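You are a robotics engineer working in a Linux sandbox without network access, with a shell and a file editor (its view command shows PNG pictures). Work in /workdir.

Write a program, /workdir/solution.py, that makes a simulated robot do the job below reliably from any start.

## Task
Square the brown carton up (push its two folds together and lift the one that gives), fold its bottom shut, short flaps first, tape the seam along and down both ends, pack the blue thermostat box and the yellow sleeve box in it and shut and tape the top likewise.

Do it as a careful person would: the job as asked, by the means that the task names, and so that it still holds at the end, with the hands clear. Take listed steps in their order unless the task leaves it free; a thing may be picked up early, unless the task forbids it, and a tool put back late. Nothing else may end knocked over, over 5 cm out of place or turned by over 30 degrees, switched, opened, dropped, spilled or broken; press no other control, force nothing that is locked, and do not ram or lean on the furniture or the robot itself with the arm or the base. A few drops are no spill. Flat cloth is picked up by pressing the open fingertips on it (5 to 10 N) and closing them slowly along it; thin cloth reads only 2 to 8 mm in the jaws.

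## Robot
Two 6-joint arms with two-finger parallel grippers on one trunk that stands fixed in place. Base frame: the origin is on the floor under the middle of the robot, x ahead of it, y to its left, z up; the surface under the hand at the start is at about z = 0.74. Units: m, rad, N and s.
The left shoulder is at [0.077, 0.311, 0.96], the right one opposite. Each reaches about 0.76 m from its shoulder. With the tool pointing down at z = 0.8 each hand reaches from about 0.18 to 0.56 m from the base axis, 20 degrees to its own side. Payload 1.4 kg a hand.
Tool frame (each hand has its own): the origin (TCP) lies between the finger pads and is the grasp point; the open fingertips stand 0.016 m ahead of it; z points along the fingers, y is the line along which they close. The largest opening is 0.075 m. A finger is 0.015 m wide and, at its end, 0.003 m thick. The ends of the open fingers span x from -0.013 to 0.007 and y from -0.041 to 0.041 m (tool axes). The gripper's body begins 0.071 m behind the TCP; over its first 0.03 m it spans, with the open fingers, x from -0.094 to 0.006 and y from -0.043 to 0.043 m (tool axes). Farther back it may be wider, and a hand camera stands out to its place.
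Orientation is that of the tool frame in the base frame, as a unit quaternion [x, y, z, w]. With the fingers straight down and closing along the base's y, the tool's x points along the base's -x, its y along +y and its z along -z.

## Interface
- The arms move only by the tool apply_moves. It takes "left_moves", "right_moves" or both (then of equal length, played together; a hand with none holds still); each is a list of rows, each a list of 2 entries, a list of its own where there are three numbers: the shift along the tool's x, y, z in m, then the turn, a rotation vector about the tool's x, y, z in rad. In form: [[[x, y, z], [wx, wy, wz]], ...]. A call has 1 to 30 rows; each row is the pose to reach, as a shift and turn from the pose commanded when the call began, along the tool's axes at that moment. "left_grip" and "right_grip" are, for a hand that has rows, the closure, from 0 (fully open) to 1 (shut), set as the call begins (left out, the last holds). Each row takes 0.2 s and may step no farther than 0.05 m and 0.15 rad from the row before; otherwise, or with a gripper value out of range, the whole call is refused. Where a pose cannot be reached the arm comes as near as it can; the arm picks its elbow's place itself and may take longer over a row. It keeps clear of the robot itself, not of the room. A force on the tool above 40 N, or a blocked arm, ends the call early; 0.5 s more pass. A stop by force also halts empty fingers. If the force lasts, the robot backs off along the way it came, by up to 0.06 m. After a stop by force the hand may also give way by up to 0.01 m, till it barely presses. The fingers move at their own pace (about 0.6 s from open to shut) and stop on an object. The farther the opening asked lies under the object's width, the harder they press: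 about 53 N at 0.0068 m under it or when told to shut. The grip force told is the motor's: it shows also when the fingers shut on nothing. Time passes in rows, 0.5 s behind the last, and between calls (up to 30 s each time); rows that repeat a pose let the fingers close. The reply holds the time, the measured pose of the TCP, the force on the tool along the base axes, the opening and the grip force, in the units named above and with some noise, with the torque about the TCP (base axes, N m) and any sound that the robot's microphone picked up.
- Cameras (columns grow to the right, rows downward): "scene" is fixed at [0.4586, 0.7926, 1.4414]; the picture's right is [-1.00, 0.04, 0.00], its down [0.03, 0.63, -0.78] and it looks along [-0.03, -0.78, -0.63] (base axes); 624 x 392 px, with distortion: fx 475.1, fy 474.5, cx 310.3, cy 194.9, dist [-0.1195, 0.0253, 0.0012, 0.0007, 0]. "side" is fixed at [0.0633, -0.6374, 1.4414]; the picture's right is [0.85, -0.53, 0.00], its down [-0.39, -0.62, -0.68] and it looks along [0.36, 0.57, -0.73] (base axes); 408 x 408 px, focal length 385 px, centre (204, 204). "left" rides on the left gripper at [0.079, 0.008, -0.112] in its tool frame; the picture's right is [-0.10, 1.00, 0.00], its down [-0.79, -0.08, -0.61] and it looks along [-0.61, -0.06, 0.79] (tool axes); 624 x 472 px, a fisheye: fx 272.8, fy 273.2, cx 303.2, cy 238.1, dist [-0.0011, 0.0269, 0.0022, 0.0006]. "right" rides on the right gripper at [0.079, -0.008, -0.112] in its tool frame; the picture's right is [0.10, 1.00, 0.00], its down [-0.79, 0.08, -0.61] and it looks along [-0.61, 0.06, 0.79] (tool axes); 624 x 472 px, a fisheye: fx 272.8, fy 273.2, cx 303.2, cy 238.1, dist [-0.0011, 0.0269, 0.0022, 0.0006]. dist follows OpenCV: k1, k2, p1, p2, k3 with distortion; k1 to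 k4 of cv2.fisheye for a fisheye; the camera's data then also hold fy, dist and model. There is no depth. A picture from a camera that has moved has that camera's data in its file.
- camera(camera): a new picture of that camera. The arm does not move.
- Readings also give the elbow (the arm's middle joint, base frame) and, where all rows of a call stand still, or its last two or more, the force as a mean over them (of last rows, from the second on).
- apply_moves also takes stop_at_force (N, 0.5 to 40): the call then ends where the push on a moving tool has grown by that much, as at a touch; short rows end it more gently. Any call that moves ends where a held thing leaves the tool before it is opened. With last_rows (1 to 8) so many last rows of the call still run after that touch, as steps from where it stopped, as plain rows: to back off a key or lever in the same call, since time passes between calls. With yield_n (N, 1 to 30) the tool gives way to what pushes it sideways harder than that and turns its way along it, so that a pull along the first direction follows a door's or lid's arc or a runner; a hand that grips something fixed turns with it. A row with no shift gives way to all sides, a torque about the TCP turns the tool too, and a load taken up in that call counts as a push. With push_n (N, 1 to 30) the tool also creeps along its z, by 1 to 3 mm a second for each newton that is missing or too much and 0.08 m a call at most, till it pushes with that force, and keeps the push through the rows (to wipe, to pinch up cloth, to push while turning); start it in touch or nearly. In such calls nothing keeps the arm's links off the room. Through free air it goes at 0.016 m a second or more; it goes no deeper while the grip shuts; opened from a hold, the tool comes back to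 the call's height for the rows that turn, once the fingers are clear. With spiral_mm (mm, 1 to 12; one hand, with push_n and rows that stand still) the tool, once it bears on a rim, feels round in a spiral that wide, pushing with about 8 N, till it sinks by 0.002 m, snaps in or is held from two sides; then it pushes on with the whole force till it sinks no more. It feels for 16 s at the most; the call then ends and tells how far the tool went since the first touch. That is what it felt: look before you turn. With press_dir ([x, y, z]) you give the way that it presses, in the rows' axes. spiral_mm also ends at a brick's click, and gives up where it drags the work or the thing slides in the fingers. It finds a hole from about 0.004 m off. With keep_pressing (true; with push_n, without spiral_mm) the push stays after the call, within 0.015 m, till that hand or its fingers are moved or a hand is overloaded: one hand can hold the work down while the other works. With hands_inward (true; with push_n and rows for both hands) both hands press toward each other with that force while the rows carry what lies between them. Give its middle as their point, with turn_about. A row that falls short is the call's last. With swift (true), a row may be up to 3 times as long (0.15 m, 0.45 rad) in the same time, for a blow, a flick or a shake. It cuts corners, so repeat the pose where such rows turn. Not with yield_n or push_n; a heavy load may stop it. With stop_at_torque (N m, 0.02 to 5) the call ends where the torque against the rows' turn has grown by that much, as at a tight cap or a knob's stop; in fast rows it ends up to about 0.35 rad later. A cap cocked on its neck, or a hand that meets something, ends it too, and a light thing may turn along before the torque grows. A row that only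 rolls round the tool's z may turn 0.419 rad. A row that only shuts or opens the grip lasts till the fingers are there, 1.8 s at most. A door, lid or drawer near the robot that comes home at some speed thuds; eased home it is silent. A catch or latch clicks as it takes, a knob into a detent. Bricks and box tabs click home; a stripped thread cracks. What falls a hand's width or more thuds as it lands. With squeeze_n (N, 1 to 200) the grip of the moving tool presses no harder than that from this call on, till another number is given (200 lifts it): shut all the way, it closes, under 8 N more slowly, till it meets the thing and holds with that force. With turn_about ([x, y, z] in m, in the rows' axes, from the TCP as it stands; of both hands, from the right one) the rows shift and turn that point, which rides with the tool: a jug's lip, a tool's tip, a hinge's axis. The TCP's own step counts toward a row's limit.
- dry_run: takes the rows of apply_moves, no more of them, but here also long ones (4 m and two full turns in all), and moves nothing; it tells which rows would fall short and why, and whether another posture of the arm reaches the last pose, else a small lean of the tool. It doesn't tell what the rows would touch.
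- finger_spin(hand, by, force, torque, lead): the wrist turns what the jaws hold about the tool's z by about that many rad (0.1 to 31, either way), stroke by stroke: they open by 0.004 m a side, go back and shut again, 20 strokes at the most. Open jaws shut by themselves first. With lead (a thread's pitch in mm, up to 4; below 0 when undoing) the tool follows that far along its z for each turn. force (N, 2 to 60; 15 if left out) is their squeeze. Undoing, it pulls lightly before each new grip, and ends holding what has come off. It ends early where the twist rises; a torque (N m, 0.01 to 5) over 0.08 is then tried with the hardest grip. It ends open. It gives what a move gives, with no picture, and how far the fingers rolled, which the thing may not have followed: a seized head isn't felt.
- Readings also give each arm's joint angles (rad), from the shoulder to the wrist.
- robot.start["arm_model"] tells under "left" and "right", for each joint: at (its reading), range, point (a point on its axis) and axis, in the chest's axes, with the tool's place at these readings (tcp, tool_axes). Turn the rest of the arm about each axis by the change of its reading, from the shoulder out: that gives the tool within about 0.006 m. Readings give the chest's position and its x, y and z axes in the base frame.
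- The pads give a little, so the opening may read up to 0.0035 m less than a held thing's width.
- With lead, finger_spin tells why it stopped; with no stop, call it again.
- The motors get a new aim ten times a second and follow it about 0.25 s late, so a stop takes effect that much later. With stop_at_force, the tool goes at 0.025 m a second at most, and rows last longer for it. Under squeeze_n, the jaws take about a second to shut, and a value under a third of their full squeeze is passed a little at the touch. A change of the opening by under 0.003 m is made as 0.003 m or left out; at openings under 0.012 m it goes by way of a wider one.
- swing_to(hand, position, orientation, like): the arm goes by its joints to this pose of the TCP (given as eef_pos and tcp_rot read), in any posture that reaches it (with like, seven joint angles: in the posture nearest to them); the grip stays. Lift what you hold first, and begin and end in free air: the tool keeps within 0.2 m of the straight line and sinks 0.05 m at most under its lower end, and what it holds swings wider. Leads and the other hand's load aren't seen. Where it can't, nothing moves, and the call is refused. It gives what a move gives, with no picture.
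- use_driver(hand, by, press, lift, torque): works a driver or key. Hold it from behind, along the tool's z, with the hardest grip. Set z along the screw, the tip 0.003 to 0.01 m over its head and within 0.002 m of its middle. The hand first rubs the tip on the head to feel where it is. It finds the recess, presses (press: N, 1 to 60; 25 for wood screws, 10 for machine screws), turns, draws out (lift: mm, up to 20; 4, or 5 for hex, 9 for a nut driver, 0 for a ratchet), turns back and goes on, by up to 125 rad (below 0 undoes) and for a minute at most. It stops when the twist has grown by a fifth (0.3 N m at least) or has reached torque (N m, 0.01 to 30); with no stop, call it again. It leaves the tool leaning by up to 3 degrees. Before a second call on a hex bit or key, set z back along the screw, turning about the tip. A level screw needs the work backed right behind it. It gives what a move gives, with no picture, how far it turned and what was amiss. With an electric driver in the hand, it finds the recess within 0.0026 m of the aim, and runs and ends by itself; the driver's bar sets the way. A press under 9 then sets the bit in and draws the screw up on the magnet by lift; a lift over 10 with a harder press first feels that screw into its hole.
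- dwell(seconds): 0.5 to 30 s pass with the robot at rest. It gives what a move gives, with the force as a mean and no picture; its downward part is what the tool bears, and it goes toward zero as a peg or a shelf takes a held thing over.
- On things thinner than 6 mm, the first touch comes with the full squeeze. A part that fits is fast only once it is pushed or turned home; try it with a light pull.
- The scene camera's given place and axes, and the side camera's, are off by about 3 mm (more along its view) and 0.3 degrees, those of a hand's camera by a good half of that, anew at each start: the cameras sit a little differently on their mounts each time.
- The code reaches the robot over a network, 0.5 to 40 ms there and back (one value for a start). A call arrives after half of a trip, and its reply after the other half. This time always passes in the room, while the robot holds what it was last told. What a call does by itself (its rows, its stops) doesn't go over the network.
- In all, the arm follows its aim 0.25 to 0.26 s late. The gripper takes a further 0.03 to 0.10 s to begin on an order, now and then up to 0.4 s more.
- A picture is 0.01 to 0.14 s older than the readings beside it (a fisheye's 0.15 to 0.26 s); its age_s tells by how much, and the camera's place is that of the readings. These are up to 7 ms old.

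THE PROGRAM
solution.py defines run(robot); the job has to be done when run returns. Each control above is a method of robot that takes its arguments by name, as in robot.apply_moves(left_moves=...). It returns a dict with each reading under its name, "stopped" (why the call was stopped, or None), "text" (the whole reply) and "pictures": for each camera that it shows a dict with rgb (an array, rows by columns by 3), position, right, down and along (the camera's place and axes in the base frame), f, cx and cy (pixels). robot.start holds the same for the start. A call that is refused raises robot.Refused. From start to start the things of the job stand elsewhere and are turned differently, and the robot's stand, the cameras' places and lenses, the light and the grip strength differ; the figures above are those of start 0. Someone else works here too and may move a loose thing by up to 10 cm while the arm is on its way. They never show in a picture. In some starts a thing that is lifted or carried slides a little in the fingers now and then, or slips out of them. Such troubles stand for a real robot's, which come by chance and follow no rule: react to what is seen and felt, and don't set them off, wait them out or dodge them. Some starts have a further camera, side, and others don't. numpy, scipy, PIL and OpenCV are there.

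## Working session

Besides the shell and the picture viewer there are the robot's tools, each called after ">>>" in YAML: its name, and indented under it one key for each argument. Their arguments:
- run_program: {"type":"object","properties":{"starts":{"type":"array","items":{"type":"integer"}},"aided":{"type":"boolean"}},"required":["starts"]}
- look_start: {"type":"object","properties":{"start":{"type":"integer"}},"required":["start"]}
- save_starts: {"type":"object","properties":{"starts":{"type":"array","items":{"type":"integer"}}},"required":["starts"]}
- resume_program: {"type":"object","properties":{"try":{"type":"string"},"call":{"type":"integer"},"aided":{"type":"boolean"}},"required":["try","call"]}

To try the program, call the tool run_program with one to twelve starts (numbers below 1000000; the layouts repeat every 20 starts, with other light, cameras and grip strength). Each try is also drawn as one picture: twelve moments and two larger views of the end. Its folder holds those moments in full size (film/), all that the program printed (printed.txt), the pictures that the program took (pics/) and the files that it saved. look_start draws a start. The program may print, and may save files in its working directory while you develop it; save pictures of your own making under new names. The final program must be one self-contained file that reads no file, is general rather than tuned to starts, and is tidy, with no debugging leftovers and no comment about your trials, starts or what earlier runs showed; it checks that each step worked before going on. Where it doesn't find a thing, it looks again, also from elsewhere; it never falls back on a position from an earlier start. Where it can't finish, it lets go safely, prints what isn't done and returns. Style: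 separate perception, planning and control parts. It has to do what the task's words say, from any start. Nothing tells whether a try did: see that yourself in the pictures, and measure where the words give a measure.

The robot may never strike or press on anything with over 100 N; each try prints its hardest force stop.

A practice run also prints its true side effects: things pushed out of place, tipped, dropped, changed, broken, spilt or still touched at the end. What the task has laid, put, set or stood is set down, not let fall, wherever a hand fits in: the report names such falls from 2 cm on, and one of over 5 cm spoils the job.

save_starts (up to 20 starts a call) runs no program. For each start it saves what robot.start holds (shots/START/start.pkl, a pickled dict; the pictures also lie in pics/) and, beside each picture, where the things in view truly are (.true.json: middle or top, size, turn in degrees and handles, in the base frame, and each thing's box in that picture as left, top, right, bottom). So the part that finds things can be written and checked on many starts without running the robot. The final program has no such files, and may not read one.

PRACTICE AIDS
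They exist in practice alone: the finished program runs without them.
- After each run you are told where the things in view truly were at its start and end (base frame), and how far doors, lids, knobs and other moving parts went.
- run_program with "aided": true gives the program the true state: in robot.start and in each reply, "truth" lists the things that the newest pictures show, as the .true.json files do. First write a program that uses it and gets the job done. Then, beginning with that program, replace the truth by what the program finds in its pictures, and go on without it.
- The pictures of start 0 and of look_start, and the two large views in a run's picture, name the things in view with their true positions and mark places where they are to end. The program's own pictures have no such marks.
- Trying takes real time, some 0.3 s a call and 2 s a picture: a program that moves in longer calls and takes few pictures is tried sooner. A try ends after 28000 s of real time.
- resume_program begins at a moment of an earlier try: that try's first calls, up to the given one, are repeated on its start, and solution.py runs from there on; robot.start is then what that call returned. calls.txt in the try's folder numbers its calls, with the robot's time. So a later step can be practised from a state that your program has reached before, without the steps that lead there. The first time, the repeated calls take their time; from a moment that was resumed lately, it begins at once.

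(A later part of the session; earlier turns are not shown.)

```bash
cd /workdir; ls; wc -l src/*
```

```text
dev
pics
runs
shots
solution.py
src
start0
v
   291 src/a_geom.py
   183 src/b_things.py
   367 src/c_see.py
   133 src/d_plan.py
   140 src/e_control.py
   128 src/f_cell.py
   215 src/g_steps.py
   271 src/h_carton.py
   157 src/i_flaps.py
   232 src/j_tape.py
    11 src/y_run.py
    86 src/z_dev.py
  2214 total
```

```bash
cd /workdir; cat src/a_geom.py src/b_things.py
```

```text
"""Erects a carton, packs two boxes in it and tapes it shut, with two arms.

The parts are geometry, perception, planning, control and the steps of the job.
Places are in the base frame, in metres and newtons. Angles that are written out are degrees.
"""
from itertools import product

import cv2
import numpy as np
from scipy.spatial.transform import Rotation

# ---------------------------------------------------------------------------------------------
# Geometry
# ---------------------------------------------------------------------------------------------

DEG = np.pi / 180
TABLE = 0.74
X, Y, Z = np.eye(3)
DOWN = np.diag([-1.0, 1.0, -1.0])
HANDS = ("left", "right")
SIDE = {"left": 1.0, "right": -1.0}
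OTHER = {"left": "right", "right": "left"}


class Trouble(Exception):
    """A step did not work."""


def unit(v):
    v = np.asarray(v, float)
    return v / (np.linalg.norm(v, axis=-1, keepdims=True) + 1e-12)


def about(axis, angle):
    """Rotations about a coordinate axis (0, 1 or 2), for an angle or an array of them in rad."""
    i, j = (axis + 1) % 3, (axis + 2) % 3
    R = np.zeros(np.shape(angle) + (3, 3))
    R[..., axis, axis] = 1
    R[..., i, i] = R[..., j, j] = np.cos(angle)
    R[..., j, i] = np.sin(angle)
    R[..., i, j] = -R[..., j, i]
    return R


def rx(degrees):
    return about(0, degrees * DEG)


def ry(degrees):
    return about(1, degrees * DEG)


def rz(degrees):
    return about(2, degrees * DEG)


def sin(degrees):
    return np.sin(degrees * DEG)


def cos(degrees):
    return np.cos(degrees * DEG)


def wrap(degrees, period=360):
    return (degrees + period / 2) % period - period / 2


def from_rotvec(w):
    return Rotation.from_rotvec(w).as_matrix()


def to_rotvec(R):
    return Rotation.from_matrix(R).as_rotvec()


def frame(z, x):
    """The rotation with this z axis whose x axis is nearest to the one given."""
    z = unit(z)
    x = unit(np.asarray(x, float) - z * (z @ x))
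    return np.column_stack([x, np.cross(z, x), z])


def heading(azimuth, dip=0.0):
    return np.array([cos(azimuth) * cos(dip), sin(azimuth) * cos(dip), -sin(dip)])


class Pose:
    """A place and an orientation; pose @ other composes poses or carries points."""

    def __init__(self, p=(0, 0, 0), R=np.eye(3)):
        self.p, self.R = np.array(p, float), np.array(R, float)

    def __matmul__(self, other):
        if isinstance(other, Pose):
            return Pose(self.p + self.R @ other.p, self.R @ other.R)
        return self.p + np.asarray(other, float) @ self.R.T

    def inv(self):
        return Pose(-self.R.T @ self.p, self.R.T)

    def shifted(self, d):
        return Pose(self.p + d, self.R)

    def raised(self, dz):
        return self.shifted(Z * dz)

    def backed(self, distance):
        return self.shifted(-self.R[:, 2] * distance)

    def toward(self, other, share):
        turn = to_rotvec(self.R.T @ other.R)
        return Pose(self.p + share * (other.p - self.p), self.R @ from_rotvec(share * turn))

    def apart(self, other):
        """Distance and angle in degrees between two poses."""
        turn = np.linalg.norm(to_rotvec(self.R.T @ other.R))
        return np.linalg.norm(self.p - other.p), turn / DEG

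    @property
    def yaw(self):
        return np.arctan2(self.R[1, 0], self.R[0, 0]) / DEG


def on_table(x, y, yaw, z=0.0):
    return Pose([x, y, TABLE + z], rz(yaw))


# An arm has six joints, counted without the fixed third reading.

JOINT_LOW = np.array([-2.583, -1.535, 0.49, -1.535, 0.035, -2.059])
JOINT_HIGH = np.array([3.019, 2.059, 3.054, 1.535, 3.106, 2.059])
UPPER_ARM = np.array([0, 0, 0.264])
FOREARM = np.array([0.245, 0, 0.06])
WRIST = np.array([0, 0, -0.074])
HAND = np.array([0.044, 0, 0.1663])
FINGERTIP = np.array([0, 0, 0.016])
OPEN = 0.075
MOTOR_STIFFNESS = np.array([120, 120, 120, 13, 13, 10])
LINK_GIVE = np.array([0, 0.05, 0.06, 0.35, 0.5, 0]) * DEG
# How far an arm may truly be from its readings: joint angles, base, camera place, camera axes.
ARM_DOUBTS = np.array([0.5, 0.7, 0.6, 4, 1.6, 4] + [0.003] * 3 + [0.0017] * 3 + [0.2] * 3)


def row_of_spheres(a, b, count, radius):
    return [(*p, radius) for p in np.linspace(a, b, count)]


# The arm's bulk, as spheres (x, y, z, radius) in the frames of its links.
LINK_SPHERES = (
    np.array(row_of_spheres((0, 0, 0.05), UPPER_ARM, 5, 0.042)),
    np.array(row_of_spheres((0, 0.018, 0), (0.06, 0.018, 0.06), 2, 0.04)
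             + row_of_spheres((0, -0.018, 0), (0.06, -0.018, 0.06), 2, 0.04)
             + row_of_spheres((0.1, 0, 0.06), FOREARM, 5, 0.034)),
    np.array(row_of_spheres((0, 0, 0), WRIST, 3, 0.037) + [(0.05, 0, -0.074, 0.03)]))
BODY_SPHERES = np.array(
    [(x, y, -0.088, 0.021) for x in (-0.074, -0.044, -0.014) for y in (-0.024, 0.024)]
    + row_of_spheres((-0.044, 0, -0.12), (-0.044, 0, -0.175), 3, 0.033)
    + row_of_spheres((0.005, 0, -0.143), (0.055, 0, -0.132), 3, 0.009)
    + [(0.086, 0, -0.128, 0.021)])
FINGER_SPHERES = np.array([
    (0, 0.002, 0.009, 0.007), (-0.008, 0.006, -0.008, 0.011), (-0.008, 0.011, -0.03, 0.014),
    (-0.032, 0.011, -0.032, 0.013), (-0.011, 0.015, -0.055, 0.017),
    (-0.044, 0.015, -0.053, 0.017), (-0.078, 0.015, -0.056, 0.017)])


def hand_spheres(opening):
    finger = FINGER_SPHERES + [0, opening / 2, 0, 0]
    return np.vstack([finger, finger * [1, -1, 1, 1], BODY_SPHERES])


def nudged(pose, change):
    """A pose shifted (m) and turned (degrees) along its own axes."""
    return pose @ Pose(change[:3], from_rotvec(change[3:] * DEG))


def joint_margin(q):
    return np.minimum(q - JOINT_LOW, JOINT_HIGH - q).min(axis=-1)


class Arm:
    """An arm's kinematics in terms of its readings. Without errors (see ARM_DOUBTS) it is the
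    ideal arm that the robot itself reckons with; with them, the arm as it truly stands."""

    def __init__(self, hand, errors=None):
        self.hand, self.sign = hand, -SIDE[hand]
        self.base = np.array([0.06, 0.3 * SIDE[hand], 0.96])
        self.offsets, self.give, self.mount_error = np.zeros(6), np.zeros(6), np.zeros(6)
        if errors is not None:
            # The readings' place is true at the arm's home, whatever the joints' errors are.
            home = Pose([0.35, 0.3 * SIDE[hand], 0.95], DOWN)
            q = self.joints(home)
            self.offsets, self.give, self.mount_error = errors[:6] * DEG, LINK_GIVE, errors[9:]
            self.base = self.base + home.p - self.tool(q).p + errors[6:9]

    def links(self, q):
        """Origins and rotations of upper arm, forearm, wrist and tool, for arrays of angles."""
        q, s = np.asarray(q, float) + self.offsets, self.sign
        waist = about(2, s * q[..., 0])
        upper = waist @ about(1, q[..., 1])
        fore = upper @ about(1, q[..., 2] - np.pi / 2)
        wrist = fore @ about(1, q[..., 3] - np.pi / 2)
        tool = wrist @ about(0, -s * (q[..., 4] - np.pi / 2)) @ about(2, -s * q[..., 5]) @ DOWN
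        shoulder = self.base + 0.02 * waist[..., 0]
        elbow = shoulder + upper @ UPPER_ARM
        bend = elbow + fore @ FOREARM
        return (shoulder, upper), (elbow, fore), (bend, wrist), (
            bend + wrist @ WRIST + tool @ HAND, tool)

    def torques(self, q, loads):
        """Joint torques with which the hand exerts these (force, point) loads."""
        (shoulder, upper), (elbow, _), (bend, wrist), (_, tool) = self.links(q)
        s, centre = self.sign, bend + wrist @ WRIST
        points = np.array([self.base, shoulder, elbow, bend, centre, centre])
        axes = np.array([s * Z, *[upper[:, 1]] * 3, -s * wrist[:, 0], s * tool[:, 2]])
        return sum((np.cross(at - points, force) * axes).sum(axis=1) for force, at in loads)

    def sag(self, q):
        """How far the links give under the arm's own weight."""
        if not self.give.any():
            return 0
        tcp, tool = self.links(q)[3]
        torques = self.torques(q, [(-7 * Z, tcp + tool @ [-0.04, 0, -0.095])])
        return self.give * torques * [0, 3.9, 1.7, 1.5, 1, 0]

    def tool(self, q):
        return Pose(*self.links(q + self.sag(q))[3])

    def camera(self, q, mount):
        return nudged(self.tool(q) @ mount, self.mount_error)

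    def joints(self, pose):
        """Elbow-up readings for a tool pose; beyond reach the arm is stretched toward it."""
        centre = pose.p - pose.R @ HAND - self.base
        waist = np.arctan2(centre[1], centre[0])
        M = about(2, -waist) @ pose.R @ DOWN
        pitch = np.arctan2(M[0, 2], M[2, 2])
        sway, roll = -np.arcsin(np.clip(M[1, 2], -1, 1)), np.arctan2(M[1, 0], M[1, 1])
        out = np.hypot(centre[0], centre[1]) - 0.02 - WRIST[2] * np.sin(pitch)
        up = centre[2] - WRIST[2] * np.cos(pitch)
        a, b = UPPER_ARM[2], np.linalg.norm(FOREARM)
        bend = np.arccos(np.clip((out * out + up * up - a * a - b * b) / (2 * a * b), -1, 1))
        shoulder = np.arctan2(out, up) - np.arctan2(b * np.sin(bend), a + b * np.cos(bend))
        elbow, s = bend + np.arctan2(FOREARM[2], FOREARM[0]), self.sign
        q = np.array([s * waist, shoulder, elbow, pitch - shoulder - elbow + np.pi,
                      np.pi / 2 - s * sway, -s * roll]) - self.offsets
        return q - self.sag(q)

    def margin(self, q):
        """How far the joints are from their limits, in rad."""
        return np.minimum(joint_margin(q), joint_margin(q + self.offsets))

    def spheres(self, q, tool_spheres):
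        """Centres (..., n, 3) and radii (n) of the arm with the given spheres on its tool."""
        groups = LINK_SPHERES + (tool_spheres,)
        centres = [origin[..., None, :] + group[:, :3] @ np.swapaxes(R, -1, -2)
                   for (origin, R), group in zip(self.links(q), groups)]
        return np.concatenate(centres, axis=-2), np.concatenate([g[:, 3] for g in groups])


IDEAL = {hand: Arm(hand) for hand in HANDS}


class Block:
    """A box with its pose at the middle."""

    def __init__(self, pose, size):
        self.pose, self.half = pose, np.array(size, float) / 2

    def distance(self, points):
        beyond = np.abs((points - self.pose.p) @ self.pose.R) - self.half
        return np.linalg.norm(np.maximum(beyond, 0), axis=-1) + np.minimum(beyond.max(axis=-1), 0)

    def corners(self):
        signs = [(x, y, z) for x in (-1, 1) for y in (-1, 1) for z in (-1, 1)]
        return self.pose @ (self.half * signs)

    def grown(self, border):
        return Block(self.pose, 2 * (self.half + border))

    def spheres(self):
        """Spheres (x, y, z, radius) that roughly fill it."""
        radius = np.clip(self.half.min(), 0.01, 0.02)
        reaches = np.maximum(self.half - 0.8 * radius, 0)
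        grid = product(*[np.linspace(-r, r, int(np.ceil(1.2 * r / radius - 0.3)) + 1) * (r > radius / 4)
                         for r in reaches])
        return np.array([(*(self.pose @ point), radius) for point in grid])


SHELF = Block(Pose([0.045, 0, 0.825]), [0.254, 0.864, 0.062])
MAST = Block(Pose([-0.06, 0, 1.3]), [0.07, 0.07, 0.9])


# ---------------------------------------------------------------------------------------------
# The things of the job, as sets of blocks with a few named measures
# ---------------------------------------------------------------------------------------------

class Thing:
    """Something on the table or, with the tool's pose as its origin, in a hand.

    Its measures are attributes; but() gives a changed copy. blocks() are the parts that have its
    colour, solids() all that an arm could run into.
    """

    origin = Pose(Z * TABLE)
    x = y = z = yaw = pitch = roll = 0.0

    def __init__(self, **measures):
        self.__dict__.update(measures)

    def but(self, **measures):
        return type(self)(**{**self.__dict__, **measures})

    @property
    def base(self):
        turn = rz(self.yaw) @ ry(self.pitch) @ rx(self.roll)
        return self.origin @ Pose([self.x, self.y, self.z], turn)

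    def at(self, pose):
        """A copy with its base at this pose."""
        local = self.origin.inv() @ pose
        angles = Rotation.from_matrix(local.R).as_euler("ZYX", degrees=True)
        return self.but(**dict(zip(("x", "y", "z", "yaw", "pitch", "roll"), [*local.p, *angles])))

    def moved_from(self, other):
        """How far it lies from another estimate; a degree counts as 2 mm."""
        distance, angle = self.base.apart(other.base)
        return distance + 0.002 * angle

    def solids(self):
        return self.blocks()

    def probes(self):
        """Points in its base frame, and whether they show its colour (1) or not (-1)."""
        blocks = self.blocks()
        areas = np.array([np.sort(block.half)[1:].prod() for block in blocks])
        rng = np.random.default_rng(0)
        points = [block.pose @ (block.half * 0.95 * np.sin(rng.uniform(-1.6, 1.6, (count, 3))))
                  for block, count in zip(blocks, np.ceil(70 * areas / areas.sum()).astype(int))]
        points = self.base.inv() @ np.vstack(points)
        return points, np.ones(len(points))


BOX_SIZE = np.array([0.135, 0.054, 0.04])


class Box(Thing):
    """One of the boxes to pack, with x along it."""

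    def blocks(self):
        return [Block(self.base @ Pose(Z * BOX_SIZE[2] / 2), BOX_SIZE)]


HANDLE = np.array([-0.091, -0.017, 0.029])
ROLL = np.array([0.035, 0.009, 0.029])
ROLLER = np.array([0.1415, -0.05, 0.029])
HUB_RADIUS = 0.037


class Gun(Thing):
    """The tape gun, on its side, with x from the handle to the nose. It is known by its red."""

    name, colour = "tape gun", "red"

    def blocks(self):
        base, across = self.base, 2 * HUB_RADIUS * 0.987
        hub = [Block(base @ Pose(ROLL + Z * 0.026, rz(turn)), [across, across * 0.199, 0.002])
               for turn in np.arange(0, 180, 22.5)]
        return [Block(base @ Pose(HANDLE), [0.124, 0.022, 0.022])] + hub

    def solids(self):
        base = self.base
        roll = [Block(base @ Pose(ROLL, rz(turn)), [0.107, 0.044, 0.058]) for turn in (0, 45, 90, 135)]
        return roll + [Block(base @ Pose(HANDLE), [0.122, 0.024, 0.024]),
                       Block(base @ Pose([0.113, -0.037, 0.029]), [0.081, 0.05, 0.058])]


class Leaflet(Thing):
    """The instruction board, leaning back from its foot. It is known by its brown drawings."""

    name, colour = "leaflet", "card"
    DRAWINGS = ((0.152, 0.195, 0.07, 0.05), (0.05, 0.195, 0.08, 0.03), (-0.15, 0.242, 0.06, 0.025),
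                (0.057, 0.087, 0.06, 0.02), (-0.043, 0.075, 0.075, 0.05),
                (-0.145, 0.067, 0.085, 0.062))
    BLANKS = [(0, y, z) for y in np.linspace(-0.19, 0.19, 9) for z in (0.015, 0.14, 0.285)]

    @property
    def board(self):
        return self.base @ Pose(R=ry(28))

    def blocks(self):
        return [Block(self.board @ Pose([0, y, z]), [0.001, width, height])
                for y, z, width, height in self.DRAWINGS]

    def solids(self):
        return [Block(self.board @ Pose([0.01, 0, 0.152]), [0.024, 0.42, 0.304]),
                Block(self.base @ Pose([0.135, 0, 0.07]), [0.12, 0.42, 0.14])]

    def probes(self):
        points, signs = super().probes()
        blanks = self.base.inv() @ self.board @ self.BLANKS
        return np.vstack([points, blanks]), np.concatenate([signs, -np.ones(len(blanks))])


LENGTH, WIDTH, HEIGHT, FLAP, CARD = 0.21, 0.15, 0.101, 0.075, 0.0036
FLAPS = ("near", "left", "far", "right")


class Carton(Thing):
    """The tube of four walls with its flaps.

    Its own frame has x across, y along the seam and z along the tube, toward the four flaps that
    are being worked on. These are named as seen from the robot and bent inward by so many degrees;
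    'under' is the bend of the four at the other end. 'wall' is 90 when it is square. It lies with
    its z toward the robot, or stands.
    """

    lying, wall, under, sway = False, 90.0, 0.0, 0.0
    near = left = far = right = 0.0
    name, colour = "carton", "card"

    @property
    def pose(self):
        if self.lying:
            return self.base @ Pose(Z * (CARD + WIDTH * sin(self.wall) / 2), ry(-90))
        below = FLAP if self.under < 45 else CARD / 2
        return self.base @ Pose(Z * below, ry(self.sway)) @ Pose(Z * HEIGHT / 2)

    @property
    def rim(self):
        """The frame at the middle of the long flaps' hinges."""
        return self.pose @ Pose(Z * HEIGHT / 2)

    def walls(self):
        """For each wall its length and its frame: x outward, y along it."""
        h, s = WIDTH * sin(self.wall) / 2, WIDTH * cos(self.wall) / 2
        walls = {"near": (LENGTH, (-h, s), 180), "far": (LENGTH, (h, -s), 0),
                 "left": (WIDTH, (0, LENGTH / 2), self.wall),
                 "right": (WIDTH, (0, -LENGTH / 2), self.wall + 180)}
        pose = self.pose
        return {name: (length, pose @ Pose([*at, 0], rz(turn)) @ Pose(X * CARD / 2))
                for name, (length, at, turn) in walls.items()}

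    def hinge(self, name):
        """The frame on a flap's hinge: x outward, z along the unbent flap."""
        length, wall = self.walls()[name]
        return wall @ Pose(Z * (HEIGHT / 2 - CARD * (length == WIDTH)))

    def flap(self, name, bend):
        """The same frame, turned with the flap."""
        return self.hinge(name) @ Pose(R=ry(-bend))

    def sheared(self, wall, fixed):
        """A copy with another wall angle, in which the named wall has stayed in its place."""
        other = self.but(wall=wall)
        shift = self.walls()[fixed][1].p - other.walls()[fixed][1].p
        return other.but(x=self.x + shift[0], y=self.y + shift[1])

    def blocks(self):
        blocks = []
        for name, (length, wall) in self.walls().items():
            half = HEIGHT / 2 - CARD * (length == WIDTH)
            blocks.append(Block(wall, [CARD, length, 2 * half]))
            for end, bend in ((np.eye(3), getattr(self, name)), (rx(180), self.under)):
                hinge = wall @ Pose(end[:, 2] * half, end @ ry(-bend))
                blocks.append(Block(hinge @ Pose(Z * FLAP / 2), [CARD, length - 0.005, FLAP]))
        return blocks

    def hull(self):
        """One block round it."""
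        pose = self.pose
        corners = pose.inv() @ np.vstack([block.corners() for block in self.blocks()])
        low, high = corners.min(axis=0), corners.max(axis=0)
        return Block(pose @ Pose((low + high) / 2), high - low)
```

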